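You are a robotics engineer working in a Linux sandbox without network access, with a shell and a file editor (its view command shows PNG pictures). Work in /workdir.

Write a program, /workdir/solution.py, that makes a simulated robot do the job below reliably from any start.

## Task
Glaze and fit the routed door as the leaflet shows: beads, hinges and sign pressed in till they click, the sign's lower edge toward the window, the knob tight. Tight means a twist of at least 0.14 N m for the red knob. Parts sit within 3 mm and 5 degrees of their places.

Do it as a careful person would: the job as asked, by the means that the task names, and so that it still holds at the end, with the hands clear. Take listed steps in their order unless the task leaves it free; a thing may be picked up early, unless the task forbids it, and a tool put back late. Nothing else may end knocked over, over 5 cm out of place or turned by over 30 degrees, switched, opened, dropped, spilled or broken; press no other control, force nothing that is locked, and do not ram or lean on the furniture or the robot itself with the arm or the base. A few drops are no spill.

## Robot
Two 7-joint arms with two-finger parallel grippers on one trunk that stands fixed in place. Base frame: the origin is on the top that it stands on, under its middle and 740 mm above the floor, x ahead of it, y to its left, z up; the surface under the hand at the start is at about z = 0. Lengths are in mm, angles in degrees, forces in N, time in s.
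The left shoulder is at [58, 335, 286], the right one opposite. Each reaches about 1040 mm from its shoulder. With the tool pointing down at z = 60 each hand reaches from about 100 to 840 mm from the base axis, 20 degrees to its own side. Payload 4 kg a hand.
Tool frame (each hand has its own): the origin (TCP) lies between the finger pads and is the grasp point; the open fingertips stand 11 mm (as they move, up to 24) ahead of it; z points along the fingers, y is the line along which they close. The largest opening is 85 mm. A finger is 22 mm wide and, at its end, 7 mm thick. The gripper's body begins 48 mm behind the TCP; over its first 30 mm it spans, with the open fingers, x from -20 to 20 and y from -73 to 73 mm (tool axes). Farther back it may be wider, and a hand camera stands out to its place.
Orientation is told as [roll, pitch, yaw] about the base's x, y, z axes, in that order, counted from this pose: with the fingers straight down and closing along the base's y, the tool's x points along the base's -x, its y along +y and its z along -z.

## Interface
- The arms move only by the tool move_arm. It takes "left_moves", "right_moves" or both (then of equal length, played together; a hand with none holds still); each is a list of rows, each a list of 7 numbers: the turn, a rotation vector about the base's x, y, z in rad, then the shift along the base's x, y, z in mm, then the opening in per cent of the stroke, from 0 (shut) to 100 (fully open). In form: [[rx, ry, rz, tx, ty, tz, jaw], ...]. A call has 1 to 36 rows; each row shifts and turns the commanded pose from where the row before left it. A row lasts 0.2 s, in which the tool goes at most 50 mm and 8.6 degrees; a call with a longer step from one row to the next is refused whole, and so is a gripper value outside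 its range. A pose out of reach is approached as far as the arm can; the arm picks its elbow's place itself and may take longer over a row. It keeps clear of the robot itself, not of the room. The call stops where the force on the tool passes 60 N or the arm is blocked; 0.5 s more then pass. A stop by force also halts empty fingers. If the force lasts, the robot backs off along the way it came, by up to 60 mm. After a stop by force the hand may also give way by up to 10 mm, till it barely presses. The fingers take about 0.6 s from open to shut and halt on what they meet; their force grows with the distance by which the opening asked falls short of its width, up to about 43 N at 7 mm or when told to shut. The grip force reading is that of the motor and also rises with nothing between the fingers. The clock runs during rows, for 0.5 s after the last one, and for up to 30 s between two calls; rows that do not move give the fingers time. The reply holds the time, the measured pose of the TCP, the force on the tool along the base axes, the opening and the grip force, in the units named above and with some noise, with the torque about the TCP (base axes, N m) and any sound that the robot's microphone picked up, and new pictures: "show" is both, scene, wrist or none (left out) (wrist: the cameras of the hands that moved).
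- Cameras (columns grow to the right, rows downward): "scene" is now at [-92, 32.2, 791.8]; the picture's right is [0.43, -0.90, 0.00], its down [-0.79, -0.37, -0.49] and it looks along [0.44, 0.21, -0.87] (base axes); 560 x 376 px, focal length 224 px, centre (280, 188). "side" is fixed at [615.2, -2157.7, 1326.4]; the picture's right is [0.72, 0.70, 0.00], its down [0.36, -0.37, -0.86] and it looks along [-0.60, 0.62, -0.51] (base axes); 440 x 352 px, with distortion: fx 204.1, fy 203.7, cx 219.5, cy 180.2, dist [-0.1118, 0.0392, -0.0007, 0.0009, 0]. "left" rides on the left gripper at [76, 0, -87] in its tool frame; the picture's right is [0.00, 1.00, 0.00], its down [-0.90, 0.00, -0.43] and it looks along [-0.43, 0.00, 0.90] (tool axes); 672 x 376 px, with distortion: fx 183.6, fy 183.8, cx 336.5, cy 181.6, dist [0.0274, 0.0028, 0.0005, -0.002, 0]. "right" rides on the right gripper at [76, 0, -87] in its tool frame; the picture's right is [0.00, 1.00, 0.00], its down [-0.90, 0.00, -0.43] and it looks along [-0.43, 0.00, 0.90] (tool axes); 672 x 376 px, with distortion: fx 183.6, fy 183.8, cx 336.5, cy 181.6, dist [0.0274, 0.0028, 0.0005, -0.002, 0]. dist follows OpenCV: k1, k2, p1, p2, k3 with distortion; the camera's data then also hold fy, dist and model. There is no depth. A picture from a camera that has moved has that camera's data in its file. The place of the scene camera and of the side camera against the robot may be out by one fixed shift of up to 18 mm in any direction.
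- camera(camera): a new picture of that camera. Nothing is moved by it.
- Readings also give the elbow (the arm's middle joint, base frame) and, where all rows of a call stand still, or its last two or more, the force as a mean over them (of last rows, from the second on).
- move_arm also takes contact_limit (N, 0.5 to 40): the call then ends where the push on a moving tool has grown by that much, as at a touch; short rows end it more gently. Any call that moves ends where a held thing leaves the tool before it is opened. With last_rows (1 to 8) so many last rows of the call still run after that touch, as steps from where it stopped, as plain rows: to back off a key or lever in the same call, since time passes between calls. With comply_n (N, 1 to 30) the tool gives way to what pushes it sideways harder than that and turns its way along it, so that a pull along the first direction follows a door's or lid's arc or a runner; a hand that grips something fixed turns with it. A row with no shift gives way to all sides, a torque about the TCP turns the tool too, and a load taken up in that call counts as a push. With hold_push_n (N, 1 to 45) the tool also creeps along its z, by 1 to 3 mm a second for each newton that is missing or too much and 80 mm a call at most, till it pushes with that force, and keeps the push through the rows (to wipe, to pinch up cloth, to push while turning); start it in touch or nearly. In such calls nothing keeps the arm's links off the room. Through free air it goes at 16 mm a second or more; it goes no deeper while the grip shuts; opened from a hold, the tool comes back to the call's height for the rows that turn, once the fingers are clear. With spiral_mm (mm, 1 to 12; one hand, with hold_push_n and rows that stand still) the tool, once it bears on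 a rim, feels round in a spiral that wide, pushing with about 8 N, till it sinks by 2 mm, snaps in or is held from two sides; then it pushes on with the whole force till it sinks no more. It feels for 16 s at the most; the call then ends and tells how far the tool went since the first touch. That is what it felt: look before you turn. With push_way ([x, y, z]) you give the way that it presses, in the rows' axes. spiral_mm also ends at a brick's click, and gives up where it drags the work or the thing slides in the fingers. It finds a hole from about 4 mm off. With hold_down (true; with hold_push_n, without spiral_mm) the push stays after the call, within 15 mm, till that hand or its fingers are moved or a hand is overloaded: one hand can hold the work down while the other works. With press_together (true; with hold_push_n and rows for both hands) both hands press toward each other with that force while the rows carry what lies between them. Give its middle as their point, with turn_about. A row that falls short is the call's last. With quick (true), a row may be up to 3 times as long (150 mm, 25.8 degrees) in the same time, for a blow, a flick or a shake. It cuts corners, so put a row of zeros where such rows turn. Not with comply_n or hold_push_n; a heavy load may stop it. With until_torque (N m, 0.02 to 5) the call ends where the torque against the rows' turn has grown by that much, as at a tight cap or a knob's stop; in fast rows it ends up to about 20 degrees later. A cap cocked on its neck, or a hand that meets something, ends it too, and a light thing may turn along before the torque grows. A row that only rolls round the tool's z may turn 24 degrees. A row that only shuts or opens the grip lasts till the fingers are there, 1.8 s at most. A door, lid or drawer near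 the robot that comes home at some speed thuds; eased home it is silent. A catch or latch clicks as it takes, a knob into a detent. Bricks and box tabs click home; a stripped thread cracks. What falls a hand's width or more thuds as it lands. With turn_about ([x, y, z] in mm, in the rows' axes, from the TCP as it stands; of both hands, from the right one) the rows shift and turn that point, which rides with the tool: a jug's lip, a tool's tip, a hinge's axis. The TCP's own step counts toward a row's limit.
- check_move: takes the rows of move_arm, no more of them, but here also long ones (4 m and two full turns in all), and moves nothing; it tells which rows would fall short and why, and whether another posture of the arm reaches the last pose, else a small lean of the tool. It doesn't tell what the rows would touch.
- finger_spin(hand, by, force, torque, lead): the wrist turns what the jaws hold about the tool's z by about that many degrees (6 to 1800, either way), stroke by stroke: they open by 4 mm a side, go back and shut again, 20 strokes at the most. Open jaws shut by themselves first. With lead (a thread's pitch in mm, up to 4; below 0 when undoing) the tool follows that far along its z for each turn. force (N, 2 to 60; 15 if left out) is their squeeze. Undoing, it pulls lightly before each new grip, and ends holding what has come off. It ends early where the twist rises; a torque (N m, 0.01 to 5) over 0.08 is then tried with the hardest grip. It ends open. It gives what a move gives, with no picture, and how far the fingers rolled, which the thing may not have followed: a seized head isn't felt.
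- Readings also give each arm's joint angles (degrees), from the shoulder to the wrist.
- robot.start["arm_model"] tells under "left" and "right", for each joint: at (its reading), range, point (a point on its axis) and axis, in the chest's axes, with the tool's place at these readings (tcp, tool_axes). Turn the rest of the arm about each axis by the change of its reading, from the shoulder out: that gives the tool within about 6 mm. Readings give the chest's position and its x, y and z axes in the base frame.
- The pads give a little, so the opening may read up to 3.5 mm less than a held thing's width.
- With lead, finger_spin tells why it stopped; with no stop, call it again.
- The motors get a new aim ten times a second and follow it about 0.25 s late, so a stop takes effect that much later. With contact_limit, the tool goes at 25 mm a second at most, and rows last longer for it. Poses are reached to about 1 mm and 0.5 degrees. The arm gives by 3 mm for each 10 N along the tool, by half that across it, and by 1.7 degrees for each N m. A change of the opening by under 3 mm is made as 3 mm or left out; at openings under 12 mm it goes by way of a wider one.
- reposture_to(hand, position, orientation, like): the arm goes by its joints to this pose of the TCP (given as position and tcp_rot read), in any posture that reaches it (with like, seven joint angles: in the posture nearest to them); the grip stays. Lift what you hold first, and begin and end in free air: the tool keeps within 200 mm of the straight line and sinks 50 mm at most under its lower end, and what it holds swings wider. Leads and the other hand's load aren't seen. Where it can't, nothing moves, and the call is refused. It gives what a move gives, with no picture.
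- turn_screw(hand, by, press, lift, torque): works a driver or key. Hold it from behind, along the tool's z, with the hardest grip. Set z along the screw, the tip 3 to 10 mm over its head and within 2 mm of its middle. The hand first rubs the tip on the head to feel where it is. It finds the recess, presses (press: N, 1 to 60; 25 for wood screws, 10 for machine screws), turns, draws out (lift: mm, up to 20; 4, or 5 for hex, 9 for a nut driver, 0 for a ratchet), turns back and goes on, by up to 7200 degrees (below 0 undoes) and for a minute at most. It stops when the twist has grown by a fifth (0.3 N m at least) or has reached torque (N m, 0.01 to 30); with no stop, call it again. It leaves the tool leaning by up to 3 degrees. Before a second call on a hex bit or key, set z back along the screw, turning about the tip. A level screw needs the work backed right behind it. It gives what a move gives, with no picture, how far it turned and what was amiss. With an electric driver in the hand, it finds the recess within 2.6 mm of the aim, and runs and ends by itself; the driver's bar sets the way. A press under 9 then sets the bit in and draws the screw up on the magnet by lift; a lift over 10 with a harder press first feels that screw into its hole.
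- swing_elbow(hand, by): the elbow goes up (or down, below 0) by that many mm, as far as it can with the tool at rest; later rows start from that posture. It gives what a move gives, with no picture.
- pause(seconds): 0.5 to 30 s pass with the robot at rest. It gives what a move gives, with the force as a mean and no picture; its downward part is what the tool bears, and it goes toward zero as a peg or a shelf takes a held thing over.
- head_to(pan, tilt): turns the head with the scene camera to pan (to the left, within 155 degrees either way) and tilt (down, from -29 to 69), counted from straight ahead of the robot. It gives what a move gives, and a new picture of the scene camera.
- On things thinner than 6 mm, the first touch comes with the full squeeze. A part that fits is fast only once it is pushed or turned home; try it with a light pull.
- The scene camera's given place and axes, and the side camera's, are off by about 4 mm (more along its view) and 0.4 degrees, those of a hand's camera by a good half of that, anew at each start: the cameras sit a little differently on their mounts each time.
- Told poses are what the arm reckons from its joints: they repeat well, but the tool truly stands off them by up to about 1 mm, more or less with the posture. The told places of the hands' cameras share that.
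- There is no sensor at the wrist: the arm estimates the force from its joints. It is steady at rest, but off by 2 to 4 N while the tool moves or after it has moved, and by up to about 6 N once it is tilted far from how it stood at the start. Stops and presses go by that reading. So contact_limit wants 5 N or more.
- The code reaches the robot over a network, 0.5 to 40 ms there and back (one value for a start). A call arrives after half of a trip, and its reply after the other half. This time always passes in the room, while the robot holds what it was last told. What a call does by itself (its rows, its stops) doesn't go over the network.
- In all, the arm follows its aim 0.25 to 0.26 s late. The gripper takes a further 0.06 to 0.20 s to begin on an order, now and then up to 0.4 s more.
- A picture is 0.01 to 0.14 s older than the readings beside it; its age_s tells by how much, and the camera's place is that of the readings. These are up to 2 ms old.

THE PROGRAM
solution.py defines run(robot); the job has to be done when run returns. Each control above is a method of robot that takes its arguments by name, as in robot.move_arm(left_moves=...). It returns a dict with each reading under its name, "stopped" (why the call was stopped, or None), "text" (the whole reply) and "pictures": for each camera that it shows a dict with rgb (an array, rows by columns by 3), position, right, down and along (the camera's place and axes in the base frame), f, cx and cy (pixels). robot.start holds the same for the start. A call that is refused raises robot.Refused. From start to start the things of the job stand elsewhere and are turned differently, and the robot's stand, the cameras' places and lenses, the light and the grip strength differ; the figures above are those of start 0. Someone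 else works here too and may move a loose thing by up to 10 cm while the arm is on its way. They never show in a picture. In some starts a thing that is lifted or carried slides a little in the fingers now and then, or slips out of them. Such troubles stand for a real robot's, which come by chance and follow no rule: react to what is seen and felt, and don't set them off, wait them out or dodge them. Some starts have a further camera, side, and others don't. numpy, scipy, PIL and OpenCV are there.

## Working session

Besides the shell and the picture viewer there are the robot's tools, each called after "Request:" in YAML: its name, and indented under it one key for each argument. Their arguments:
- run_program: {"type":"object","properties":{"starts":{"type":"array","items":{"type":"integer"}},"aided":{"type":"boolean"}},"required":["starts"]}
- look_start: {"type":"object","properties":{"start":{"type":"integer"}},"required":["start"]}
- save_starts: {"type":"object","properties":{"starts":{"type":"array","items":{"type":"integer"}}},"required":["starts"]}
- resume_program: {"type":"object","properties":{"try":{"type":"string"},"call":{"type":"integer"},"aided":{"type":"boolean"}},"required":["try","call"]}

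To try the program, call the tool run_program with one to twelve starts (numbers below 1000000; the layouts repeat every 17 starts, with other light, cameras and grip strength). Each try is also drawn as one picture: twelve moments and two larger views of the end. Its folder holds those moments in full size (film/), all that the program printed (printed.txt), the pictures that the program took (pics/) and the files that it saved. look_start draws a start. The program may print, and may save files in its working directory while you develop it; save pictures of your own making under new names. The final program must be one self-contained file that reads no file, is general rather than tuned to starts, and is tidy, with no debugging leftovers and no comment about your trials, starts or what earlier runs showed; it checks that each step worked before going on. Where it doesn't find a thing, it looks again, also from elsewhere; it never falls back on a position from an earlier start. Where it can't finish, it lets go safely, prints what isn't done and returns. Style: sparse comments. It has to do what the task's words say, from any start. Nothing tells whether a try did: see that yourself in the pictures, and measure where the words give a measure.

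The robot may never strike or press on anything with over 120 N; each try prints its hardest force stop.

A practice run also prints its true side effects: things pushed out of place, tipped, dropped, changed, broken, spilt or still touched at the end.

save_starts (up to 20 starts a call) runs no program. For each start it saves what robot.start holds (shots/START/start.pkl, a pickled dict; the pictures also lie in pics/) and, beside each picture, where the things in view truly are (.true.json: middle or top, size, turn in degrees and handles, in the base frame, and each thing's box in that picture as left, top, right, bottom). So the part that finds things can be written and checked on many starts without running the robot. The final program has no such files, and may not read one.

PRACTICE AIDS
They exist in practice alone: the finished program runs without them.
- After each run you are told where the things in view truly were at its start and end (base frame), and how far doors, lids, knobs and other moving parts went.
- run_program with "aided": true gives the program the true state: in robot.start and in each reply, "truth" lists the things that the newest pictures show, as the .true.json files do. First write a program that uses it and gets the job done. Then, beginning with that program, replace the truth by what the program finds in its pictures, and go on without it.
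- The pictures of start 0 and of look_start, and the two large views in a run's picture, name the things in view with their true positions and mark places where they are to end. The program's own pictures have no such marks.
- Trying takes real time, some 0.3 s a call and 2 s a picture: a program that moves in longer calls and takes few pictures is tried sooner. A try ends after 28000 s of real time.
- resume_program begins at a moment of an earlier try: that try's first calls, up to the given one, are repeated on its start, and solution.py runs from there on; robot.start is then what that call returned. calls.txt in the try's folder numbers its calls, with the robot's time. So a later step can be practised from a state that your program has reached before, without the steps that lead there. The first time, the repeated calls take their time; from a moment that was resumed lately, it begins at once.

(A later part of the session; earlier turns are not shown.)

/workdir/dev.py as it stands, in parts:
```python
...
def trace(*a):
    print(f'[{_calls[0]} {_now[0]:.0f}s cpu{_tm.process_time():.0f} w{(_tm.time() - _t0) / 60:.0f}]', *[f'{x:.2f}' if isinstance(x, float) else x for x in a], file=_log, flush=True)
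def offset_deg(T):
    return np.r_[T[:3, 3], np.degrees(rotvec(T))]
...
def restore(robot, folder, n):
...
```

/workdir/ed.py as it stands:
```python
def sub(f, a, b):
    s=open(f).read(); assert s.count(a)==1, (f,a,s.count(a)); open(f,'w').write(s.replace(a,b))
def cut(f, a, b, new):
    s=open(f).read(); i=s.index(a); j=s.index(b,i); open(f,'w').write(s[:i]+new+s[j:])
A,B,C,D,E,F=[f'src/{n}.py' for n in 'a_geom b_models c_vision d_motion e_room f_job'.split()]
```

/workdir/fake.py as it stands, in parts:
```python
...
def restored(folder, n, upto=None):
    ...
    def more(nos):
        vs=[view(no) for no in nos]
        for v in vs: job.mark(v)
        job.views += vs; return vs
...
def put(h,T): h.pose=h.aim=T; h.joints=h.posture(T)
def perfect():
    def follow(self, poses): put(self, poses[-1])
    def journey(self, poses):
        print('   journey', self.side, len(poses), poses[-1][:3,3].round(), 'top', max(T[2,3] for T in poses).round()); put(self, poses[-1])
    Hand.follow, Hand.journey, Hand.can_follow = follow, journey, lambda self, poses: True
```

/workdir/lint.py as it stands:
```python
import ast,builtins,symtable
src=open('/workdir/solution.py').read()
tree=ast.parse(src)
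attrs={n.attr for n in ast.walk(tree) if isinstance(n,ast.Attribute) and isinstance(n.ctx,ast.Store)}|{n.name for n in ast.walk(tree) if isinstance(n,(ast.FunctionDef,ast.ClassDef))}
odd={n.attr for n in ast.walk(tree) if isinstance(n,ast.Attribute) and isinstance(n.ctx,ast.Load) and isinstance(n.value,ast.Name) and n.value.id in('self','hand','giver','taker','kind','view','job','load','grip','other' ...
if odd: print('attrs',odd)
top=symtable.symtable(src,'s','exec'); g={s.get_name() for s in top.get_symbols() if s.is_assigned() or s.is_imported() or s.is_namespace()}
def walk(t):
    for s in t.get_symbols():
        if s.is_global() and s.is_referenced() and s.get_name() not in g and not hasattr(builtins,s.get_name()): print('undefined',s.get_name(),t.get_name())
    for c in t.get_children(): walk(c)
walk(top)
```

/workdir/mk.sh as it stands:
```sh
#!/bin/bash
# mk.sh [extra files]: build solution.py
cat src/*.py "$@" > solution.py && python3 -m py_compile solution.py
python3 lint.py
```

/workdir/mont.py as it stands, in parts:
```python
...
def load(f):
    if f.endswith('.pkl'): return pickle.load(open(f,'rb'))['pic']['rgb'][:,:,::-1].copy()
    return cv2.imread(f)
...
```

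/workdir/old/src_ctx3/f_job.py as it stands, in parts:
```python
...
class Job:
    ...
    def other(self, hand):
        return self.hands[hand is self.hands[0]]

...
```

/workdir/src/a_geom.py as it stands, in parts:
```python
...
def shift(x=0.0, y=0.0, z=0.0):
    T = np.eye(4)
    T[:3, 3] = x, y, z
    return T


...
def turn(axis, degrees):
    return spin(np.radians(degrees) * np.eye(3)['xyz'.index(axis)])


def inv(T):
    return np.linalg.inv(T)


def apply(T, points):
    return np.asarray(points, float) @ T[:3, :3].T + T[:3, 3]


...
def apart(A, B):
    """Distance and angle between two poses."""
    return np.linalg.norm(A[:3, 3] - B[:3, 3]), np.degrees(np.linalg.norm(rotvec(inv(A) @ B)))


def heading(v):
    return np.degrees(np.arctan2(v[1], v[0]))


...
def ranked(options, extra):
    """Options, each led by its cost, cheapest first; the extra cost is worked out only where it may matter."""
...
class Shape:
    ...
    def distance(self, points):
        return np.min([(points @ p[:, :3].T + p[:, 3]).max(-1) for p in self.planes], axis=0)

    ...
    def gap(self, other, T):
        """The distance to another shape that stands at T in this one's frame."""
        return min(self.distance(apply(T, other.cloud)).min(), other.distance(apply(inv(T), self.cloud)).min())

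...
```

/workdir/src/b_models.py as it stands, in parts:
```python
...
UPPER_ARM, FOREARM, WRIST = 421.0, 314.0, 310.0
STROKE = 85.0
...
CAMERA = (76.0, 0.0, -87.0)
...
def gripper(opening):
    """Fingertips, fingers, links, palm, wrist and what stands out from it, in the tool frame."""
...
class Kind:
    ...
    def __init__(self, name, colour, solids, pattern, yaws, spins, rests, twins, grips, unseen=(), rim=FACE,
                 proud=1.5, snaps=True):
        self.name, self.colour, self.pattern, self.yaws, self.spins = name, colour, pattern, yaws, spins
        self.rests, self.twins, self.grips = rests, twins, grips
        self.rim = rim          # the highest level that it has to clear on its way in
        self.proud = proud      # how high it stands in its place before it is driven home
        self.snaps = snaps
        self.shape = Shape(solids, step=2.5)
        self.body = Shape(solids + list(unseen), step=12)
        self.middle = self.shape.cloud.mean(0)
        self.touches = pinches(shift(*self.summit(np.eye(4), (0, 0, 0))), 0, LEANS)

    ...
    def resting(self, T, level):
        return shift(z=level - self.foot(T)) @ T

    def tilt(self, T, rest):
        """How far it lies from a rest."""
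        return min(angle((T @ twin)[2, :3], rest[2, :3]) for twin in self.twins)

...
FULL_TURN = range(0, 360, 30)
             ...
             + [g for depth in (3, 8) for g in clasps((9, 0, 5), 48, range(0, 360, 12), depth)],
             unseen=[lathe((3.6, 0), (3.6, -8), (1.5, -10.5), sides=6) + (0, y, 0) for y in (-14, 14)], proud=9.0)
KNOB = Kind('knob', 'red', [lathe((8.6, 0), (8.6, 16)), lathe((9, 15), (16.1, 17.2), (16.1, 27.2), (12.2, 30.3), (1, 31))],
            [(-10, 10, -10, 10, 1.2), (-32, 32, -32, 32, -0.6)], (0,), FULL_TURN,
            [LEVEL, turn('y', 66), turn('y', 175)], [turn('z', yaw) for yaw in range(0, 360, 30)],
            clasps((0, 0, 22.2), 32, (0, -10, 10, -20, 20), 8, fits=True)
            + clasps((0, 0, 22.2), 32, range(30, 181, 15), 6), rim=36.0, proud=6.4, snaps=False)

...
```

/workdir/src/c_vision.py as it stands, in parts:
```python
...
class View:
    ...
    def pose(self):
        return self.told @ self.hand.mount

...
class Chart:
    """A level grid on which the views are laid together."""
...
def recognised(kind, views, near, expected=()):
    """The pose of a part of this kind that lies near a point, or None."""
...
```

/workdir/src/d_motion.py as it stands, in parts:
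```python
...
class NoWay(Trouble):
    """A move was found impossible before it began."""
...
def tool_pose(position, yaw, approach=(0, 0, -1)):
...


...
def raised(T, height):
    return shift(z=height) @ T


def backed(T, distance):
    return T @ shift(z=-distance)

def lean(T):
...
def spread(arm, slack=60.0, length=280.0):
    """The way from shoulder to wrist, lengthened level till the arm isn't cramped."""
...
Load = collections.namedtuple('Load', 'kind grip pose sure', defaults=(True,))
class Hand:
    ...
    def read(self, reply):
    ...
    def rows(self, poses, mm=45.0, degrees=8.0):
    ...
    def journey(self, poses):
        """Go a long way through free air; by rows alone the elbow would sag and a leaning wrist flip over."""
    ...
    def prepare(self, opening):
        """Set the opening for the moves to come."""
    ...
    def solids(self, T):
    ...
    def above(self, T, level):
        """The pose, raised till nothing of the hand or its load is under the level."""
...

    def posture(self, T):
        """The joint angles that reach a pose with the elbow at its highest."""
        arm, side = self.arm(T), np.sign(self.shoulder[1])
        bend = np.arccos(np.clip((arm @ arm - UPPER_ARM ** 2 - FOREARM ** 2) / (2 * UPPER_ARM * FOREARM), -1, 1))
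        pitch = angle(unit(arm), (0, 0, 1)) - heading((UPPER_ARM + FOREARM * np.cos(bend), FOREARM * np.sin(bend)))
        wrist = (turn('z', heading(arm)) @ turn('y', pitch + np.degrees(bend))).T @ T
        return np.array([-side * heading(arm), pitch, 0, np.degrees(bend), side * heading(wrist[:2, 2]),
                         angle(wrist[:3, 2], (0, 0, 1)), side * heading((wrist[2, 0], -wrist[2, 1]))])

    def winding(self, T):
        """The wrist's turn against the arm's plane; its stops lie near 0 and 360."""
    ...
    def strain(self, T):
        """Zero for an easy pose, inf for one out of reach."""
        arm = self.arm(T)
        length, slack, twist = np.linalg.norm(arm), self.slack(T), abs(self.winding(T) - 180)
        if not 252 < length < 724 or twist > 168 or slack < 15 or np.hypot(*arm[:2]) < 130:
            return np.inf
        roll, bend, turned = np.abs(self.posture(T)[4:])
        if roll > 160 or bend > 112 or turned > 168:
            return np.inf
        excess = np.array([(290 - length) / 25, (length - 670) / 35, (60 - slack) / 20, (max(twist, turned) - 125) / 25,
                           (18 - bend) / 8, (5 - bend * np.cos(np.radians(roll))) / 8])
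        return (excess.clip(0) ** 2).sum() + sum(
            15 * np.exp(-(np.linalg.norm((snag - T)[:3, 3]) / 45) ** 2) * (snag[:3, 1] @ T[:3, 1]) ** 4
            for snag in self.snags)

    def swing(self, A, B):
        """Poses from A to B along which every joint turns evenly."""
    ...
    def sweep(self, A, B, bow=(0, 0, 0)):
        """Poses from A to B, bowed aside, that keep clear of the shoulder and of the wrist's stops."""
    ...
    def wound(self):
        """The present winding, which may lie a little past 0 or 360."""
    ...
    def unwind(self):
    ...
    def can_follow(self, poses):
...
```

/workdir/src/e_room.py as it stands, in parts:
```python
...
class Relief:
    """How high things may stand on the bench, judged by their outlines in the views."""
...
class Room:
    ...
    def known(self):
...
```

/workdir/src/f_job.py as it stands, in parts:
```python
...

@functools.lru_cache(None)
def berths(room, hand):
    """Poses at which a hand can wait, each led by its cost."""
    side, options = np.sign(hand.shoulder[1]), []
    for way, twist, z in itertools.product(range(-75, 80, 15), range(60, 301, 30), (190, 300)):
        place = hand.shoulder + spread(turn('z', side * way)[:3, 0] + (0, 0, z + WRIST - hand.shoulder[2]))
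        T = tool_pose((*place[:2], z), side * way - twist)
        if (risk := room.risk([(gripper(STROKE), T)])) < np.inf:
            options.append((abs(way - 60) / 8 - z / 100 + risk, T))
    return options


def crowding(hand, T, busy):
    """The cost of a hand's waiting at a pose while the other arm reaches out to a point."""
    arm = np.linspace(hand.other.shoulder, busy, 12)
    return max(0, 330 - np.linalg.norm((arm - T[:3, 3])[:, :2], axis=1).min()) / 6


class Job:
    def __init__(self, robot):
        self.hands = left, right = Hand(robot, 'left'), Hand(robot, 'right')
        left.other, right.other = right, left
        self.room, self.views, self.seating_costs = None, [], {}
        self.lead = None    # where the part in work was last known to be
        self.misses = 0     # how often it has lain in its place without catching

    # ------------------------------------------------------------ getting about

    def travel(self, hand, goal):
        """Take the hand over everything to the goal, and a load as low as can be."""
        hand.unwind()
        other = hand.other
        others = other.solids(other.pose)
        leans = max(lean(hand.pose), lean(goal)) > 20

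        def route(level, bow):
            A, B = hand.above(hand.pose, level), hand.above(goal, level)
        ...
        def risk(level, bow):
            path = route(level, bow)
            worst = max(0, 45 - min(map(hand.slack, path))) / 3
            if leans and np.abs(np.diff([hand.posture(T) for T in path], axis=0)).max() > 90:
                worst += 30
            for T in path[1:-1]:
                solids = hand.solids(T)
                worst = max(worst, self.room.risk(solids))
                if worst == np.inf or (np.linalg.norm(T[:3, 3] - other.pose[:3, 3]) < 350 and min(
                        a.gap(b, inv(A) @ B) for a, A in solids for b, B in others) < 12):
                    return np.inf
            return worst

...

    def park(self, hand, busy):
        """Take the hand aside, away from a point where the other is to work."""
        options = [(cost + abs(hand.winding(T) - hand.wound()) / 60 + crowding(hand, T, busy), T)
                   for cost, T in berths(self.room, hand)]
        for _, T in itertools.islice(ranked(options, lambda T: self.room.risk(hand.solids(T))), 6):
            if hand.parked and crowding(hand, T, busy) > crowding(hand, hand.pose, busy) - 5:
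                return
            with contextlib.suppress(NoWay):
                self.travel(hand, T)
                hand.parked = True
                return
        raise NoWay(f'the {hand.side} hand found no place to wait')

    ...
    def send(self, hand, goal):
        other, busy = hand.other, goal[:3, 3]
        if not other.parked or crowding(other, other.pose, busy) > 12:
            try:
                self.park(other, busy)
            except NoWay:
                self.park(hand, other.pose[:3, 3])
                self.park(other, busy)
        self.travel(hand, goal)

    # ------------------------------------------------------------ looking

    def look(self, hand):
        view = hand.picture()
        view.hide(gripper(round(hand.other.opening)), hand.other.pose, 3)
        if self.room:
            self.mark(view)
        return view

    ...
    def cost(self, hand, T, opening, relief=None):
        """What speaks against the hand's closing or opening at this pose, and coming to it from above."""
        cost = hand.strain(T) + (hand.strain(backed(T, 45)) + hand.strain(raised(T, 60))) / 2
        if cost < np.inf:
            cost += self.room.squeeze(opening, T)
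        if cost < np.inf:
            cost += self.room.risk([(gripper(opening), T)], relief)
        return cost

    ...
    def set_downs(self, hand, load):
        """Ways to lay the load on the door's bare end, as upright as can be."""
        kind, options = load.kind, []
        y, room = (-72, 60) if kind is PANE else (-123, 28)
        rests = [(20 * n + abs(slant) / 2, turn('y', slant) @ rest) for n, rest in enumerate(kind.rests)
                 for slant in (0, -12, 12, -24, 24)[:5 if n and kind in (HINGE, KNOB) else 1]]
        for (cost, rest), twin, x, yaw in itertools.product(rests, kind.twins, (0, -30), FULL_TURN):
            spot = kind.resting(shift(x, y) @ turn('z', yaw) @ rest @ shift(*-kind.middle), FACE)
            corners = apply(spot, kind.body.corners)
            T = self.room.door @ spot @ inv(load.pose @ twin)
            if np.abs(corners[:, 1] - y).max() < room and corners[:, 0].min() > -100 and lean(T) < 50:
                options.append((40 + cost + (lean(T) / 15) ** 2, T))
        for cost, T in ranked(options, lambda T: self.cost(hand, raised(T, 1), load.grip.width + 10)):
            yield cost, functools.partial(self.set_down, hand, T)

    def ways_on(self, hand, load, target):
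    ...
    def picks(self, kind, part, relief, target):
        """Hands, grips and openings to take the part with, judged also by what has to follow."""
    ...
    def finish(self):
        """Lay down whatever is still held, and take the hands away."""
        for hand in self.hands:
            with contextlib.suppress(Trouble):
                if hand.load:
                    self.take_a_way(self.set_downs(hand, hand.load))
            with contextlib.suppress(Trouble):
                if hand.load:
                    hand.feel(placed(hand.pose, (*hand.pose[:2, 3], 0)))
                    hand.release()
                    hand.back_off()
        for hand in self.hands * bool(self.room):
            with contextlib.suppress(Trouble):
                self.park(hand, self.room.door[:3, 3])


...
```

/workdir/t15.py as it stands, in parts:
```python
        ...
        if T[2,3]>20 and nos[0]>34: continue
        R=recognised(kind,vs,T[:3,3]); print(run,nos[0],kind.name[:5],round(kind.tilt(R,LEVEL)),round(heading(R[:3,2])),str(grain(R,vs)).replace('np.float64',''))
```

```bash
cd /workdir; cat > e1.py <<'EOF'
from ed import *
cut(F,"        rests = [(20 * n + abs(slant)","            spot = kind.resting(",'''        for (cost, rest), twin, x, yaw in itertools.product(kind.drops, kind.twins, (0, -30), FULL_TURN):
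''')
sub(F,"options.append((40 + cost + (lean(T) / 15) ** 2, T))","""rolls_off = yaw % 180 and min(kind.tilt(rest, other) for other in kind.rests) > 5
                options.append((40 + cost + 8 * rolls_off + (lean(T) / 15) ** 2, T))""")
sub(B,"proud=1.5, snaps=True):","proud=1.5, snaps=True, drops=()):")
sub(B,"        self.snaps = snaps\n","""        self.snaps = snaps
        # Ways to lay it down, each led by a cost; from some it tips over into a better rest.
        self.drops = [(cost, turn('y', pitch)) for pitch, cost in drops] or [(20 * n, T) for n, T in enumerate(rests)]
""")
sub(B,"for y in (-14, 14)], proud=9.0)","""for y in (-14, 14)], proud=9.0,
             drops=((24.8, 0), (45, 6), (5, 6), (70, 12), (-50, 20), (-60, 26), (105, 24), (120, 26), (204, 60)))""")
sub(B,"rim=36.0, proud=6.4, snaps=False)","rim=36.0, proud=6.4, snaps=False,\n            drops=((0, 0), (66, 20), (90, 24), (175, 60)))")
EOF
python3 e1.py; python3 t24.py | tail -n +13; cat > t25.py <<'EOF'
exec(open('fake.py').read()); perfect()
job,(kind,tg),more=restored('028_start32',4); L,R=job.hands; r=job.room
print('walls',r.walls,[offset_deg(T) for T in r.leaflets]); print([(h.side,h.pose[:3,3],h.parked) for h in job.hands])
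print([(round(c,1),T[:3,3].round(),round(R.winding(T))) for c,T in berths(r,R)][::3])
vs=more([44,45,46]); part=recognised(kind,vs,np.array((67,-133,5.))); print(vs[0].hand.side)
for v in vs: job.send(v.hand,v.tool)
rel=Relief(Chart(shift(*part[:2, 3]), (-180, 180), (-180, 180), 2.5), vs, job.views, job.room.known() + [(kind.body, part)])
for cost,hand,p,grip,op in itertools.islice(job.picks(kind,part,rel,tg),40): print(round(cost),hand.side,end='; ')
cost,hand,p,grip,op=next(job.picks(kind,part,rel,tg)); T=p@grip.tool; job.send(hand,backed(T,45)); put(hand,T); hand.load=Load(kind,grip,inv(grip.tool))
print([(h.side,h.pose[:3,3],h.parked) for h in job.hands])
c,act=next(job.ways_on(hand,hand.load,tg)); g,X,twin,gr=act.args; G=X@inv(hand.load.pose); print(G[:3,3], crowding(R,R.pose,G[:3,3]))
try: job.send(hand,G)
except NoWay as e: print(e)
print([(h.side,h.pose[:3,3],h.parked) for h in job.hands])
for level in (58,150,290):
    A,B=hand.above(hand.pose,level),hand.above(G,level)
    for way in (hand.sweep(A,B),hand.swing(A,B)):
        print(level,[(tuple(S[:2,3].round()),round(r.risk(hand.solids(hand.above(S,level))),0)) for S in way])
EOF
python3 t25.py | sed 's/np.float64//g; s/array//g'; grep -n -m3 -A1 -E '^(37[0-9]|38[0-3]) ' runs/028_start32/calls.txt | head -3
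```

```text
88.9 left lean 36 False set_down 80.8 1
   lean 48 [ 95. 170.  25.  84.]
55.9 left lean 11 False set_down 55.0 1
   lean 14 [ 45. 120.  25. 134.]
55.8 left lean 11 False set_down 55.0 1
   lean 14 [ 45. 120.  25. 134.]
55.8 left lean 11 False set_down 55.0 1
   lean 14 [ 45. 120.  25. 134.]
119.3 left lean 36 False set_down 80.8 1
   lean 48 [ 95. 170.  25.  84.]
55.6 left lean 11 False set_down 55.0 1
   lean 14 [ 45. 120.  25. 134.]
55.6 left lean 11 False set_down 55.0 1
   lean 14 [ 45. 120.  25. 134.]
55.6 left lean 11 False set_down 55.0 1
   lean 14 [ 45. 120.  25. 134.]
71.3 left lean 2 False set_down 60.0 1
   lean 2 [ 75.   0. 145. 106.]
9.0 left lean 38 True seat 0.0 0
100.2 left lean 0 False set_down 100.0 0
   lean 0 [179. 106. 109.   0.]
96.7 left lean 36 False set_down 88.5 1
   lean 48 [ 95. 170.  25.  84.]
51.1 left lean 47 False set_down 44.1 1
   lean 23 [  0.  75.  70. 179.]
1.9 left lean 19 True seat 0.0 0
walls [(([ 0.7 , -0.71, -0.  ]), (488.0814743118818)), (([ 0.71,  0.7 , -0.  ]), (992.7679347921473))] [([425.8 ,  69.11,   0.19,  -0.  ,   0.  , -45.19])]
[('left', ([375.56, 259.32,  94.86]), False), ('right', ([315.64, -74.61, 300.  ]), True)]
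[((15.0), ([141., -29., 190.]), 60), ((13.9), ([154.,  19., 300.]), 90), ((15.0), ([141., -29., 190.]), 150), ((13.9), ([154.,  19., 300.]), 180), ((15.0), ([141., -29., 190.]), 240), ((13.9), ([154.,  19., 300.]), 270), ((13.1), ([216., -60., 190.]), 60), ((12.0), ([241., -17., 300.]), 90), ((13.1), ([216., -60., 190.]), 150), ((12.0), ([241., -17., 300.]), 180), ((13.1), ([216., -60., 190.]), 240), ((12.0), ([241., -17., 300.]), 270), ((11.2), ([ 280., -110.,  190.]), 60), ((10.1), ([316., -75., 300.]), 90), ((12.8), ([ 280., -110.,  190.]), 150), ((10.1), ([316., -75., 300.]), 180), ((12.0), ([ 280., -110.,  190.]), 240), ((10.1), ([316., -75., 300.]), 270)]
right
   journey left 13 [241. 643. 300.] top 300.0
   journey right 9 [ 172. -203.  125.] top 300.0
   journey right 7 [169. -25.  95.] top 125.0
   journey right 5 [  86. -113.  124.] top 124.0
45 left; 45 left; 45 left; 45 left; 46 left; 46 left; 47 left; 47 left; 49 left; 49 left; 49 left; 49 left; 50 left; 50 left; 51 left; 51 left; 52 left; 52 left; 56 left; 56 left;    journey right 9 [316. -75. 300.] top 300.0
   journey left 22 [ 107. -161.   72.] top 300.0
[('left', ([  99.73, -156.06,   27.96]), False), ('right', ([315.53, -74.57, 300.  ]), True)]
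[333.33 163.9  113.59] 15.144239196612299
   journey right 5 [ 280. -110.  190.] top 300.0
the left hand found no way
[('left', ([  99.73, -156.06,   27.96]), False), ('right', ([ 280.4, -109.7,  190. ]), True)]
58 [(((121.0), (-124.0)), (2.0)), (((143.0), (-93.0)), (0.0)), (((166.0), (-64.0)), (0.0)), (((190.0), (-36.0)), (0.0)), (((213.0), (-7.0)), (0.0)), (((241.0), (20.0)), (0.0)), (((283.0), (43.0)), (0.0)), (((315.0), (81.0)), (0.0)), (((330.0), (124.0)), (0.0)), (((333.0), (164.0)), (0.0))]
58 [(((122.0), (-138.0)), (0.0)), (((143.0), (-120.0)), (0.0)), (((162.0), (-102.0)), (0.0)), (((179.0), (-84.0)), (1.0)), (((194.0), (-67.0)), (2.0)), (((208.0), (-50.0)), (2.0)), (((222.0), (-34.0)), (1.0)), (((234.0), (-18.0)), (0.0)), (((246.0), (-2.0)), (0.0)), (((257.0), (13.0)), (0.0)), (((268.0), (29.0)), (0.0)), (((279.0), (45.0)), (0.0)), (((289.0), (60.0)), (0.0)), (((298.0), (77.0)), (0.0)), (((307.0), (93.0)), (0.0)), (((315.0), (110.0)), (0.0)), (((322.0), (128.0)), (0.0)), (((328.0), (146.0)), (0.0)), (((333.0), (164.0)), (0.0))]
150 [(((121.0), (-124.0)), (0.0)), (((143.0), (-93.0)), (0.0)), (((166.0), (-64.0)), (0.0)), (((190.0), (-36.0)), (0.0)), (((213.0), (-7.0)), (0.0)), (((238.0), (23.0)), (0.0)), (((262.0), (54.0)), (0.0)), (((290.0), (87.0)), (0.0)), (((310.0), (124.0)), (0.0)), (((333.0), (164.0)), (0.0))]
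150 [(((124.0), (-140.0)), (0.0)), (((146.0), (-123.0)), (0.0)), (((167.0), (-106.0)), (0.0)), (((185.0), (-89.0)), (0.0)), (((202.0), (-71.0)), (0.0)), (((218.0), (-54.0)), (0.0)), (((232.0), (-36.0)), (0.0)), (((245.0), (-19.0)), (0.0)), (((257.0), (-2.0)), (0.0)), (((268.0), (14.0)), (0.0)), (((278.0), (31.0)), (0.0)), (((288.0), (47.0)), (0.0)), (((297.0), (64.0)), (0.0)), (((305.0), (80.0)), (0.0)), (((312.0), (97.0)), (0.0)), (((319.0), (113.0)), (0.0)), (((324.0), (130.0)), (0.0)), (((329.0), (147.0)), (0.0)), (((333.0), (164.0)), (0.0))]
290 [(((121.0), (-124.0)), (0.0)), (((143.0), (-93.0)), (0.0)), (((166.0), (-64.0)), (0.0)), (((190.0), (-36.0)), (0.0)), (((215.0), (-9.0)), (0.0)), (((259.0), (3.0)), (0.0)), (((300.0), (33.0)), (0.0)), (((328.0), (77.0)), (0.0)), (((338.0), (124.0)), (0.0)), (((333.0), (164.0)), (0.0))]
290 [(((127.0), (-141.0)), (0.0)), (((152.0), (-125.0)), (0.0)), (((175.0), (-108.0)), (0.0)), (((195.0), (-91.0)), (0.0)), (((214.0), (-73.0)), (0.0)), (((231.0), (-54.0)), (0.0)), (((246.0), (-35.0)), (0.0)), (((259.0), (-17.0)), (0.0)), (((271.0), (2.0)), (0.0)), (((281.0), (20.0)), (0.0)), (((291.0), (37.0)), (0.0)), (((299.0), (55.0)), (0.0)), (((306.0), (72.0)), (0.0)), (((312.0), (88.0)), (0.0)), (((317.0), (104.0)), (0.0)), (((322.0), (119.0)), (0.0)), (((326.0), (135.0)), (0.0)), (((330.0), (149.0)), (0.0)), (((333.0), (164.0)), (0.0))]
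370:370 568.2 s check_move
371:371 570.1 s move_arm
372:372 571.6 s move_arm
```

```bash
cd /workdir; cat > e1.py <<'EOF'
from ed import *
cut(F,"def crowding(hand, T, busy):","class Job:",'''def crowding(hand, T, *busy):
    """The cost of a hand's waiting at a pose while the other arm reaches out to a point, or from one to the next."""
    arm = np.linspace([hand.other.shoulder, busy[0]], busy[-1], 12).reshape(-1, 3)
    return max(0, 330 - np.linalg.norm((arm - T[:3, 3])[:, :2], axis=1).min()) / 6


''')
sub(F,"    def park(self, hand, busy):\n        \"\"\"Take the hand aside, away from a point where the other is to work.\"\"\"","    def park(self, hand, *busy):\n        \"\"\"Take the hand aside, away from where the other is to work.\"\"\"")
sub(F,"/ 60 + crowding(hand, T, busy), T)","/ 60 + crowding(hand, T, *busy), T)")
sub(F,"crowding(hand, T, busy) > crowding(hand, hand.pose, busy) - 5","crowding(hand, T, *busy) > crowding(hand, hand.pose, *busy) - 5")
cut(F,"        other, busy = hand.other, goal[:3, 3]","        self.travel(hand, goal)",'''        other, busy = hand.other, (hand.pose[:3, 3], goal[:3, 3])
        if not other.parked or crowding(other, other.pose, *busy) > 12:
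            try:
                self.park(other, *busy)
            except NoWay:
                self.park(hand, other.pose[:3, 3])
                self.park(other, goal[:3, 3])
''')
sub(D,"or slack < 15 or np.hypot(*arm[:2]) < 130:","or slack < 15 or np.hypot(*arm[:2]) < 130 or self.behind(T):")
sub(D,"    def posture(self, T):","""    def behind(self, T):
        return abs(heading(self.arm(T))) > 135

    def posture(self, T):""")
sub(F,"""                if worst == np.inf or (np""","""                if worst == np.inf or hand.behind(T) or (np""")
EOF
python3 e1.py; python3 t25.py | sed 's/np.float64//g; s/array//g' | sed -n '9,16p' | cut -c1-200; cat > t26.py <<'EOF'
exec(open('fake.py').read()); perfect()
job,(kind,tg),more=restored('028_start32',3); L,R=job.hands; r=job.room
print([(h.side,h.pose[:3,3],h.parked) for h in job.hands])
vs=more([33,34,35]); part=recognised(kind,vs,np.array((306,-206,5.))); print(vs[0].hand.side)
for v in vs: job.send(v.hand,v.tool)
rel=Relief(Chart(shift(*part[:2, 3]), (-180, 180), (-180, 180), 2.5), vs, job.views, job.room.known() + [(kind.body, part)])
for cost,hand,p,grip,op in itertools.islice(job.picks(kind,part,rel,tg),4):
    G=backed(p@grip.tool,45); hand.prepare(op); print(cost,hand.side,G[:3,3],hand.winding(G),hand.wound(),r.risk(hand.solids(G)))
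    try: job.send(hand,G)
    except NoWay as e:
        print(e)
        for level in (80,150):
            A,B=hand.above(hand.pose,level),hand.above(G,level)
            for way in (hand.sweep(A,B),hand.swing(A,B)):
                print(level,[(tuple(S[:2,3].round()),round(r.risk(hand.solids(hand.above(S,level))),0)) for S in way[::2]])
EOF
python3 t26.py | sed 's/np.float64//g; s/array//g; s/[()]//g; s/\.0//g' | cut -c1-260
```

```text
45 left; 45 left; 45 left; 45 left; 46 left; 46 left; 47 left; 47 left; 49 left; 49 left; 49 left; 49 left; 50 left; 50 left; 51 left; 51 left; 52 left; 52 left; 56 left; 56 left;    journey right 9 [
   journey left 22 [ 107. -161.   72.] top 300.0
[('left', ([  99.73, -156.06,   27.96]), False), ('right', ([315.53, -74.57, 300.  ]), True)]
[333.33 163.9  113.59] 15.144239196612299
the left hand found no way
[('left', ([  99.73, -156.06,   27.96]), False), ('right', ([315.53, -74.57, 300.  ]), True)]
58 [(((121.0), (-124.0)), (2.0)), (((143.0), (-93.0)), (0.0)), (((166.0), (-64.0)), (0.0)), (((190.0), (-36.0)), (0.0)), (((213.0), (-7.0)), (0.0)), (((241.0), (20.0)), (0.0)), (((283.0), (43.0)), (0.
58 [(((122.0), (-138.0)), (0.0)), (((143.0), (-120.0)), (0.0)), (((162.0), (-102.0)), (0.0)), (((179.0), (-84.0)), (1.0)), (((194.0), (-67.0)), (2.0)), (((208.0), (-50.0)), (2.0)), (((222.0), (-34.0))
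['left', [240.62, 642.67, 300.12], True, 'right', [273.4, 210.7,  95.4], False]
right
   journey right 12 [253. -79.  74.] top 109
   journey right 5 [ 176. -168.   78.] top 132
   journey right 5 [ 252. -154.  102.] top 132
32.64986921008231 right [ 281.15 -196.17   71.97] 227.66873908116338 292.25168590817873 inf
the right hand found no way
80 [256, -160, 7, 263, -169, 6, 268, -177, 7, 273, -184, 13, 278, -192, inf]
80 [250, -167, 7, 246, -184, 4, 245, -191, 4, 252, -193, 12, 269, -194, inf]
150 [256, -160, 0, 263, -169, 0, 270, -175, 0, 279, -180, 8, 282, -190, inf]
150 [252, -165, 0, 250, -181, 0, 251, -189, 0, 258, -193, 6, 271, -195, inf]
32.64986921008232 right [ 281.15 -196.17   71.97] 227.66873908116338 292.25168590817873 inf
the right hand found no way
80 [256, -160, 7, 263, -169, 6, 268, -177, 7, 273, -184, 13, 278, -192, inf]
80 [250, -167, 7, 246, -184, 4, 245, -191, 4, 252, -193, 12, 269, -194, inf]
150 [256, -160, 0, 263, -169, 0, 270, -175, 0, 279, -180, 8, 282, -190, inf]
150 [252, -165, 0, 250, -181, 0, 251, -189, 0, 258, -193, 6, 271, -195, inf]
33.544616193424815 right [ 274.44 -193.48   71.2 ] 234.29016241400302 292.25168590817873 39.278426755922716
the right hand found no way
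80 [256, -160, 8, 261, -169, 5, 267, -176, 7, 271, -184, 8, 274, -193, inf]
80 [249, -166, 8, 244, -181, 6, 248, -187, 4, 263, -190, 13]
150 [256, -160, 0, 261, -169, 0, 266, -177, 0, 270, -185, 4, 274, -193, inf]
150 [251, -165, 0, 250, -179, 0, 254, -187, 0, 266, -191, inf]
33.54461619342482 right [ 274.44 -193.48   71.2 ] 234.29016241400302 292.25168590817873 39.278426755922744
the right hand found no way
80 [256, -160, 8, 261, -169, 5, 267, -176, 7, 271, -184, 8, 274, -193, inf]
80 [249, -166, 8, 244, -181, 6, 248, -187, 4, 263, -190, 13]
150 [256, -160, 0, 261, -169, 0, 266, -177, 0, 270, -185, 4, 274, -193, inf]
150 [251, -165, 0, 250, -179, 0, 254, -187, 0, 266, -191, inf]
```

```bash
cd /workdir; cat >> t25.py <<'EOF'
print('GAPS', R.wound(), hand.wound(), hand.winding(G), hand.jaw, R.jaw)
others=R.solids(R.pose)
for level in (58,150,290):
  for bow in (0,70,140,None):
    A,B=hand.above(hand.pose,level),hand.above(G,level)
    way=hand.swing(A,B) if bow is None else hand.sweep(A,B,-bow*r.door[:3,0])
    print('GAPS',level,bow,[(round(min(a.gap(b, inv(P) @ Q) for a, P in hand.solids(hand.above(S,level)) for b, Q in others)),round(r.risk(hand.solids(hand.above(S,level))),0)) for S in way[::1+(bow is None)]])
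EOF
python3 t25.py | grep GAPS | sed 's/np.float64//g; s/array//g; s/\.0//g' | tr -d '()' | cut -c1-260
```

```text
GAPS 60 134.9448650908131 185.60611320954752 22.352941176470587 34.11764705882353
GAPS 58 0 [18, 2, -17, 0, -21, 0, 13, 0, 25, 0, 42, 0, 64, 0, 108, 0, 147, 0, 173, 0]
GAPS 58 70 [20, inf, 13, inf, 23, 3, 56, 0, 38, 0, 48, 0, 81, 0, 132, 0, 164, 0, 173, 0]
GAPS 58 140 [26, inf, 45, inf, 72, inf, 61, 7, 46, 0, 64, 0, 115, 0, 161, 0, 179, 0, 173, 0]
GAPS 58 None [29, 0, -27, 0, -33, 2, -11, 1, 44, 0, 65, 0, 89, 0, 123, 0, 152, 0, 173, 0]
GAPS 150 0 [20, 0, -5, 0, -14, 0, -7, 0, 5, 0, 16, 0, 58, 0, 91, 0, 116, 0, 146, 0]
GAPS 150 70 [19, 0, 22, 0, 7, 0, 16, 0, 23, 0, 26, 0, 70, 0, 114, 0, 122, 0, 146, 0]
GAPS 150 140 [33, 0, 23, 0, 36, 0, 24, 0, 6, 0, 39, 0, 101, 0, 127, 0, 134, 0, 146, 0]
GAPS 150 None [34, 0, -27, 0, -38, 0, -33, 0, 9, 0, 39, 0, 78, 0, 108, 0, 120, 0, 146, 0]
GAPS 290 0 [23, 0, -10, 0, -6, 0, -11, 0, -7, 0, -6, 0, 15, 0, 56, 0, 88, 0, 113, 0]
GAPS 290 70 [18, 0, -5, 0, -4, 0, -12, 0, -13, 0, -1, 0, 31, 0, 78, 0, 100, 0, 113, 0]
GAPS 290 140 [18, 0, 26, 0, 22, 0, 3, 0, -11, 0, 9, 0, 69, 0, 107, 0, 115, 0, 113, 0]
GAPS 290 None [36, 0, -20, 0, -35, 0, -26, 0, -9, 0, 6, 0, 49, 0, 78, 0, 95, 0, 113, 0]
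```

```bash
cd /workdir; cat > e1.py <<'EOF'
from ed import *
cut(F,"@functools.lru_cache(None)\ndef berths","class Job:",'''@functools.lru_cache(None)
def berths(room, hand):
    """Poses at which a hand can wait, each led by its cost."""
    side, options = np.sign(hand.shoulder[1]), []
    for way, twist, (out, z) in itertools.product(range(-75, 80, 15), range(60, 301, 30),
                                                  ((1, 190), (1, 300), (480, 330))):
        place = hand.shoulder + spread(out * turn('z', side * way)[:3, 0] + (0, 0, z + WRIST - hand.shoulder[2]))
        T = tool_pose((*place[:2], z), side * way - twist)
        if (risk := room.risk([(gripper(STROKE), T)])) < np.inf:
            options.append((abs(way - 60) / 8 - z / 100 + out / 60 + risk, T))
    return options


def crowding(T, other, *busy):
    """The cost of waiting at a pose while the other arm reaches out to a point, or goes from one to the next."""
    arm = np.linspace([other.shoulder, busy[0]], busy[-1], 12).reshape(-1, 1, 3)
    ends = apply(T, [(0, 0, 0), np.multiply(CAMERA, 0.7)])
    return max(0, 320 - np.linalg.norm((arm - ends)[..., :2], axis=-1).min()) / 6


''')
cut(F,"    def travel(self","    # ------------------------------------------------------------ looking",'''    def routes(self, hand, goal, others):
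        """Paths over everything to the goal, clear of these solids, the best first; a load goes as low as can be."""
        leans = max(lean(hand.pose), lean(goal)) > 20

        def route(level, bow):
            A, B = hand.above(hand.pose, level), hand.above(goal, level)
            way = hand.swing(A, B) if bow is None else hand.sweep(A, B, -bow * self.room.door[:3, 0])
            return [A] + [hand.above(T, level) for T in way] + [goal]

        def risk(level, bow):
            path = route(level, bow)
            worst = max(0, 45 - min(map(hand.slack, path))) / 3
            if leans and np.abs(np.diff([hand.posture(T) for T in path], axis=0)).max() > 90:
                worst += 30
            for T in path[1:-1]:
                solids = hand.solids(T)
                worst = max(worst, self.room.risk(solids))
                if worst == np.inf or hand.behind(T) or any(a.gap(b, inv(A) @ B) < 12 for a, A in solids
                                                            for b, B in others if apart(A, B)[0] < 350):
                    return np.inf
            return worst

        levels = (58, 80, 105, 150, 220, 290)[1 if not hand.load else 0 if hand.load.sure else 3:]
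        options = [(level / 12 + abs(bow) / 25 + 2 * leans, level, bow)
                   for level in levels for bow in (0, 70, 140, -90)]
        options += [(level / 12 + 3 * (not leans), level, None) for level in levels]
        return (route(level, bow) for _, level, bow in ranked(options, risk))

    def travel(self, hand, goal):
        hand.unwind()
        for path in itertools.islice(self.routes(hand, goal, hand.other.solids(hand.other.pose)), 4):
            if hand.can_follow(path):
                hand.parked = False
                return hand.journey(path)
        raise NoWay(f'the {hand.side} hand found no way')

    def park(self, hand, busy, suits=None):
        """Take the hand aside, away from the points where the other is to work."""
        options = [(cost + abs(hand.winding(T) - hand.wound()) / 60 + crowding(T, hand.other, *busy), T)
                   for cost, T in berths(self.room, hand)]
        places = (T for _, T in itertools.islice(ranked(options, lambda T: self.room.risk(hand.solids(T))), 30))
        for T in itertools.islice(filter(suits, places) if suits else places, 6):
            if hand.parked and not suits and crowding(T, hand.other, *busy) > crowding(hand.pose, hand.other, *busy) - 5:
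                return
            with contextlib.suppress(NoWay):
                self.travel(hand, T)
                hand.parked = True
                return
        raise NoWay(f'the {hand.side} hand found no place to wait')

    def hindrance(self, hand, busy):
        """The cost of a hand's working at a point from which the other can't get well away."""
        return min((crowding(T, hand, busy) for _, T in berths(self.room, hand.other)), default=0)

    def send(self, hand, goal):
        """Take the hand to the goal, and the other out of its way first."""
        def passable(others):
            return any(self.routes(hand, goal, others))

        other, busy = hand.other, (hand.pose[:3, 3], goal[:3, 3])
        hand.unwind()
        if not passable([]):
            raise NoWay(f'the {hand.side} hand found no way')
        if not other.parked or crowding(other.pose, hand, *busy) > 12:
            try:
                self.park(other, busy)
            except NoWay:
                self.park(hand, [other.pose[:3, 3]])
                self.park(other, busy[1:])
        if not passable(other.solids(other.pose)):
            self.park(other, busy, lambda T: passable(other.solids(T)))
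        self.travel(hand, goal)

''')
sub(F,"self.park(hand, self.room.door[:3, 3])","self.park(hand, [self.room.door[:3, 3]])")
sub(F,"cost += self.room.risk([(gripper(opening), T)], relief)","cost += self.room.risk([(gripper(opening), S) for S in (T, raised(backed(T, 45), 25))], relief)")
EOF
python3 e1.py; time python3 t25.py | sed 's/np.float64//g; s/array//g' | sed -n '9,18p' | cut -c1-200; time python3 t26.py | sed 's/np.float64//g; s/array//g; s/[()]//g; s/\.0//g' | cut -c1-260
```

```text
31 left; 31 left; 31 left; 31 left; 33 left; 33 left; 35 left; 35 left; 35 left; 35 left; 36 left; 36 left; 37 left; 37 left; 37 left; 37 left; 40 left; 40 left; 43 left; 43 left;    journey right 18 
   journey left 22 [ 107. -161.   72.] top 300.0
[('left', ([  99.73, -156.06,   27.96]), False), ('right', ([399.51,   9.41, 330.  ]), True)]
['left', [240.62, 642.67, 300.12], True, 'right', [273.4, 210.7,  95.4], False]
right
   journey right 12 [253. -79.  74.] top 109
   journey right 5 [ 176. -168.   78.] top 132
   journey right 5 [ 252. -154.  102.] top 132
33.544616193424815 right [ 274.44 -193.48   71.2 ] 234.29016241400302 292.25168590817873 39.278426755922716
the right hand found no way
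80 [256, -160, 8, 261, -169, 5, 267, -176, 7, 271, -184, 8, 274, -193, inf]
80 [249, -166, 8, 244, -181, 6, 248, -187, 4, 263, -190, 13]
150 [256, -160, 0, 261, -169, 0, 266, -177, 0, 270, -185, 4, 274, -193, inf]
150 [251, -165, 0, 250, -179, 0, 254, -187, 0, 266, -191, inf]
33.54461619342482 right [ 274.44 -193.48   71.2 ] 234.29016241400302 292.25168590817873 39.278426755922744
the right hand found no way
80 [256, -160, 8, 261, -169, 5, 267, -176, 7, 271, -184, 8, 274, -193, inf]
80 [249, -166, 8, 244, -181, 6, 248, -187, 4, 263, -190, 13]
150 [256, -160, 0, 261, -169, 0, 266, -177, 0, 270, -185, 4, 274, -193, inf]
150 [251, -165, 0, 250, -179, 0, 254, -187, 0, 266, -191, inf]
36.543794970640235 right [ 274.44 -193.48   71.2 ] 54.29016241400301 292.25168590817873 36.17478684334016
   journey right 25 [ 274. -193.   71.] top 136
36.543794970640235 right [ 274.44 -193.48   71.2 ] 54.29016241400302 54.29016241400302 36.174786843340186
   journey right 3 [ 274. -193.   71.] top 128Traceback (most recent call last):
  File "/workdir/t25.py", line 11, in <module>
    c,act=next(job.ways_on(hand,hand.load,tg)); g,X,twin,gr=act.args; G=X@inv(hand.load.pose); print(G[:3,3], crowding(R,R.pose,G[:3,3]))
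                                                                                                              ~~~~~~~~^^^^^^^^^^^^^^^^^^
  File "<string>", line 1142, in crowding
AttributeError: 'numpy.ndarray' object has no attribute 'shoulder'

real	0m7.706s
user	0m7.646s
sys	0m0.361s

real	0m4.165s
user	0m4.174s
sys	0m0.287s
```

```bash
cd /workdir; sed -i 's/raised(backed(T, 45), 25))\], relief)/raised(backed(T, 45), 35))], relief)/' src/f_job.py; sed -i 's/crowding(R,R.pose,G\[:3,3\])/crowding(R.pose,L,G[:3,3])/' t25.py; time python3 t25.py | sed 's/np.float64//g; s/array//g' | sed -n '10,16p' | cut -c1-200;  python3 t26.py | sed 's/np.float64//g; s/array//g; s/[()]//g; s/\.0//g' | cut -c1-160 | tail -8; python3 tr.py 028 18 8 | sed -n 1,32p | cut -c1-200; python3 -c "
import pickle;s=pickle.load(open('runs/028_start18/state8.pkl','rb'));print(s['start']['arm_model']['right']['range'])"
```

```text
   journey left 22 [ 107. -161.   72.] top 300.0
[('left', ([  99.73, -156.06,   27.96]), False), ('right', ([399.51,   9.41, 330.  ]), True)]
[333.33 163.9  113.59] 31.58920610517761
   journey left 12 [333. 164. 114.] top 114.0
[('left', ([333.33, 163.9 , 113.59]), False), ('right', ([399.51,   9.41, 330.  ]), True)]
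58 [(((333.0), (164.0)), (0.0))]
58 [(((333.0), (164.0)), (0.0))]
   journey right 25 [ 274. -193.   71.] top 136
36.543794970640235 right [ 274.44 -193.48   71.2 ] 54.29016241400302 54.29016241400302 36.174786843340186
   journey right 3 [ 274. -193.   71.] top 128
54.248938640554755 left [ 267.72 -190.8    71.97] 311317897041074 1203442751966958 8.62407850905837
   journey right 16 [400.   9. 330.] top 330
   journey left 30 [ 268. -191.   72.] top 300
54.24893864055476 left [ 267.72 -190.8    71.97] 311317897041074 311317897041074 8.62407850905837
   journey left 3 [ 268. -191.   72.] top 129
543 STEP 8 knob
553 found knob [375.59 -136.66 0.] [-0. 0. 38.99] like 0.96 [82, 83, 84]
553 pick right cost 2.29 lean 0.00 offset 0 fits True 46
557 pregrasp 85 [-0.03 -0.38 -0.03 0. -0.01 0.24] like 0.97 0.98
560 shut 31.20 off [-0.4 -0.09 -0.2]
564 in hand 86 [-0. -0. -0.59] like 0.89 0.90
564 door [-0.67 0. -0.17] 0.10
565 at [-0.14 -0.38 -5.74 -0.1 0.1 -0.13] stopped in row 8 (right hand): the force
565 end [-0.22 0.24 5.73 -0.04 -0.14 0.13]
571 spin 80.00 [-0.56 -0.16 0.97 0.56 -0.18 55.17] -97.30
573 >> stopped: the arm has no room for the strokes
573 spin 30.00 the arm has no room for the strokes [0.46 0.08 0.17 0.08 0.12 21.27] -66.70
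575 >> stopped: the wrist has no room to roll
575 spin 0.00 the wrist has no room to roll [-0.22 -0.54 -0.23 -0.1 0.2 0.07] -47.90
577 spin 80.00 [-0.93 0.09 -1.03 0.18 -0.38 22.27] -54.90
579 >> stopped: the wrist has no room to roll
579 spin 0.00 the wrist has no room to roll [0.01 0.05 0.57 -0.2 0.2 -0.03] -35.10
581 spin 80.00 [-0.55 -0.38 0.37 0.22 -0.06 20.37] -54.90
583 >> stopped: the arm has no room for the strokes
583 spin 30.00 the arm has no room for the strokes [-0.63 -0.43 0.57 0.14 -0.18 22.57] -57.50
585 spin 80.00 [-1.07 -0.68 0.37 -0.21 0.07 18.27] -40.00
587 spin 80.00 [-0.72 -0.48 -0.33 0.21 -0.07 17.97] -37.90
589 >> stopped: the wrist has no room to roll
589 spin 0.00 the wrist has no room to roll [-0.16 -0.85 0.17 0.1 -0.1 0.17] -20.90
591 >> stopped: the wrist has no room to roll
591 spin 0.00 the wrist has no room to roll [0.07 -0.26 0.17 0.2 -0.1 0.17] -20.60
593 >> stopped: the wrist has no room to roll
593 spin 0.00 the wrist has no room to roll [-0.34 -0.15 -1.13 -0.3 0.1 -0.43] -20.60
595 >> stopped: the wrist has no room to roll
595 spin 0.00 the wrist has no room to roll [-0.11 -0.13 0.57 0.2 0. 0.07] -20.50
597 >> stopped: the wrist has no room to roll
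597 spin 0.00 the wrist has no room to roll [-0.13 0.09 -0.53 -0.2 0.1 -0.03] -20.80
[[-175.0, 175.0], [-126.0, 126.0], [-175.0, 175.0], [2.0, 145.0], [-175.0, 175.0], [-117.0, 117.0], [-175.0, 175.0]]
real	0m8.371s
user	0m8.223s
sys	0m0.432s
```

```bash
cd /workdir; sed -n 563,572p runs/028_start18/calls.txt; cat > b1.py <<'EOF'

def run(robot):
    job, todo = restore(robot, '028_start18', 8)
    L, R = job.hands
    for h in job.hands: h.aim = h.pose
    L.parked = True
    place = job.room.door @ todo[0][1]
    grip = KNOB.grips[0]; R.prepare(44)
    trace('now', R.pose[:3, 3], R.wound(), R.joints, L.pose[:3, 3], L.joints, R.elbow, L.elbow)
    for yaw in range(0, 360, 15):
        T = raised(place, 1) @ turn('z', yaw) @ grip.tool
        path = R.sweep(R.pose, backed(T, 30)) + [T]
        reply = robot.check_move(right_moves=R.rows(path[:-1][::len(path) // 34 + 1] + path[-1:], 4000, 360))
        cloud = apply(T, gripper(44).cloud)
        trace(yaw, 'wind', R.winding(T), 'cost', job.cost(R, T, 44), 'gap', job.room.robot.distance(cloud).min(), 'cam', apply(T, CAMERA).round(), reply['text'][:260].replace('\n', '|'))
EOF
./mk.sh dev.py b1.py
```

```text
563 854.1 s move_arm
564 854.9 s move_arm
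565 857.2 s move_arm
566 858.5 s move_arm
567 859.6 s move_arm
568 860.3 s check_move
569 861.6 s move_arm
570 864.1 s move_arm
571 881.2 s finger_spin
572 883.5 s move_arm
```

Request:
resume_program:
  try: "028_start18"
  call: 567

```text
start 18: the program ran to its end; ended at 864 s after 24 calls; force stops 0; side effects: none; picture: runs/029_start18/film.png
truly, at the start (base frame, mm): window pane middle [115.0, 583.0, 22.0], turned 6.0 degrees; long glazing bead middle [246.0, 120.0, 9.0], turned 2.0 degrees; long glazing bead middle [289.0, 61.0, 9.0], turned -2.0 degrees; short glazing bead middle [470.0, 0.0, 6.0], turned -171.0 degrees; knock-in hinge middle [298.0, 547.0, 13.0], turned -106.0 degrees; knock-in hinge middle [376.0, 580.0, 13.0], turned 125.0 degrees; red knob middle [375.0, -137.0, 16.0], turned 95.0 degrees; leaflet middle [529.0, -580.0, 133.0], turned -90.0 degrees; hinge side middle [260.0, -335.0, 47.0], turned 180.0 degrees; grooved shelf middle [260.0, -298.0, 42.0], turned -90.0 degrees; plain side middle [260.0, -386.0, 41.0], turned 180.0 degrees; grooved shelf middle [260.0, -254.0, 42.0], turned -90.0 degrees; leaflet middle [501.0, 288.0, 133.0], turned -90.0 degrees; hinge block middle [290.0, 700.0, 8.0], turned -90.0 degrees; end board middle [260.0, -210.0, 46.0], turned -90.0 degrees; board stand middle [260.0, -276.0, 15.0], turned -90.0 degrees
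truly, at the end (base frame, mm): window pane middle [251.0, 310.0, 21.0], turned -90.0 degrees; long glazing bead middle [303.0, 309.0, 25.0], turned -90.0 degrees; long glazing bead middle [198.0, 310.0, 25.0], turned -90.0 degrees; short glazing bead middle [250.0, 220.0, 25.0], turned 90.0 degrees; short glazing bead middle [251.0, 399.0, 25.0], turned -90.0 degrees; first aid sign middle [251.0, 432.0, 27.0], turned -90.0 degrees; knock-in hinge middle [337.0, 394.0, 31.0], turned -90.0 degrees; knock-in hinge middle [337.0, 224.0, 31.0], turned -90.0 degrees; red knob middle [170.0, 310.0, 46.0], turned 87.0 degrees; routed door frame middle [250.0, 309.0, 21.0], turned -90.0 degrees; pane rest middle [138.0, 574.0, 7.0], turned 0.0 degrees; hinge block middle [290.0, 700.0, 8.0], turned -90.0 degrees; leaflet middle [501.0, 288.0, 133.0], turned -90.0 degrees
```

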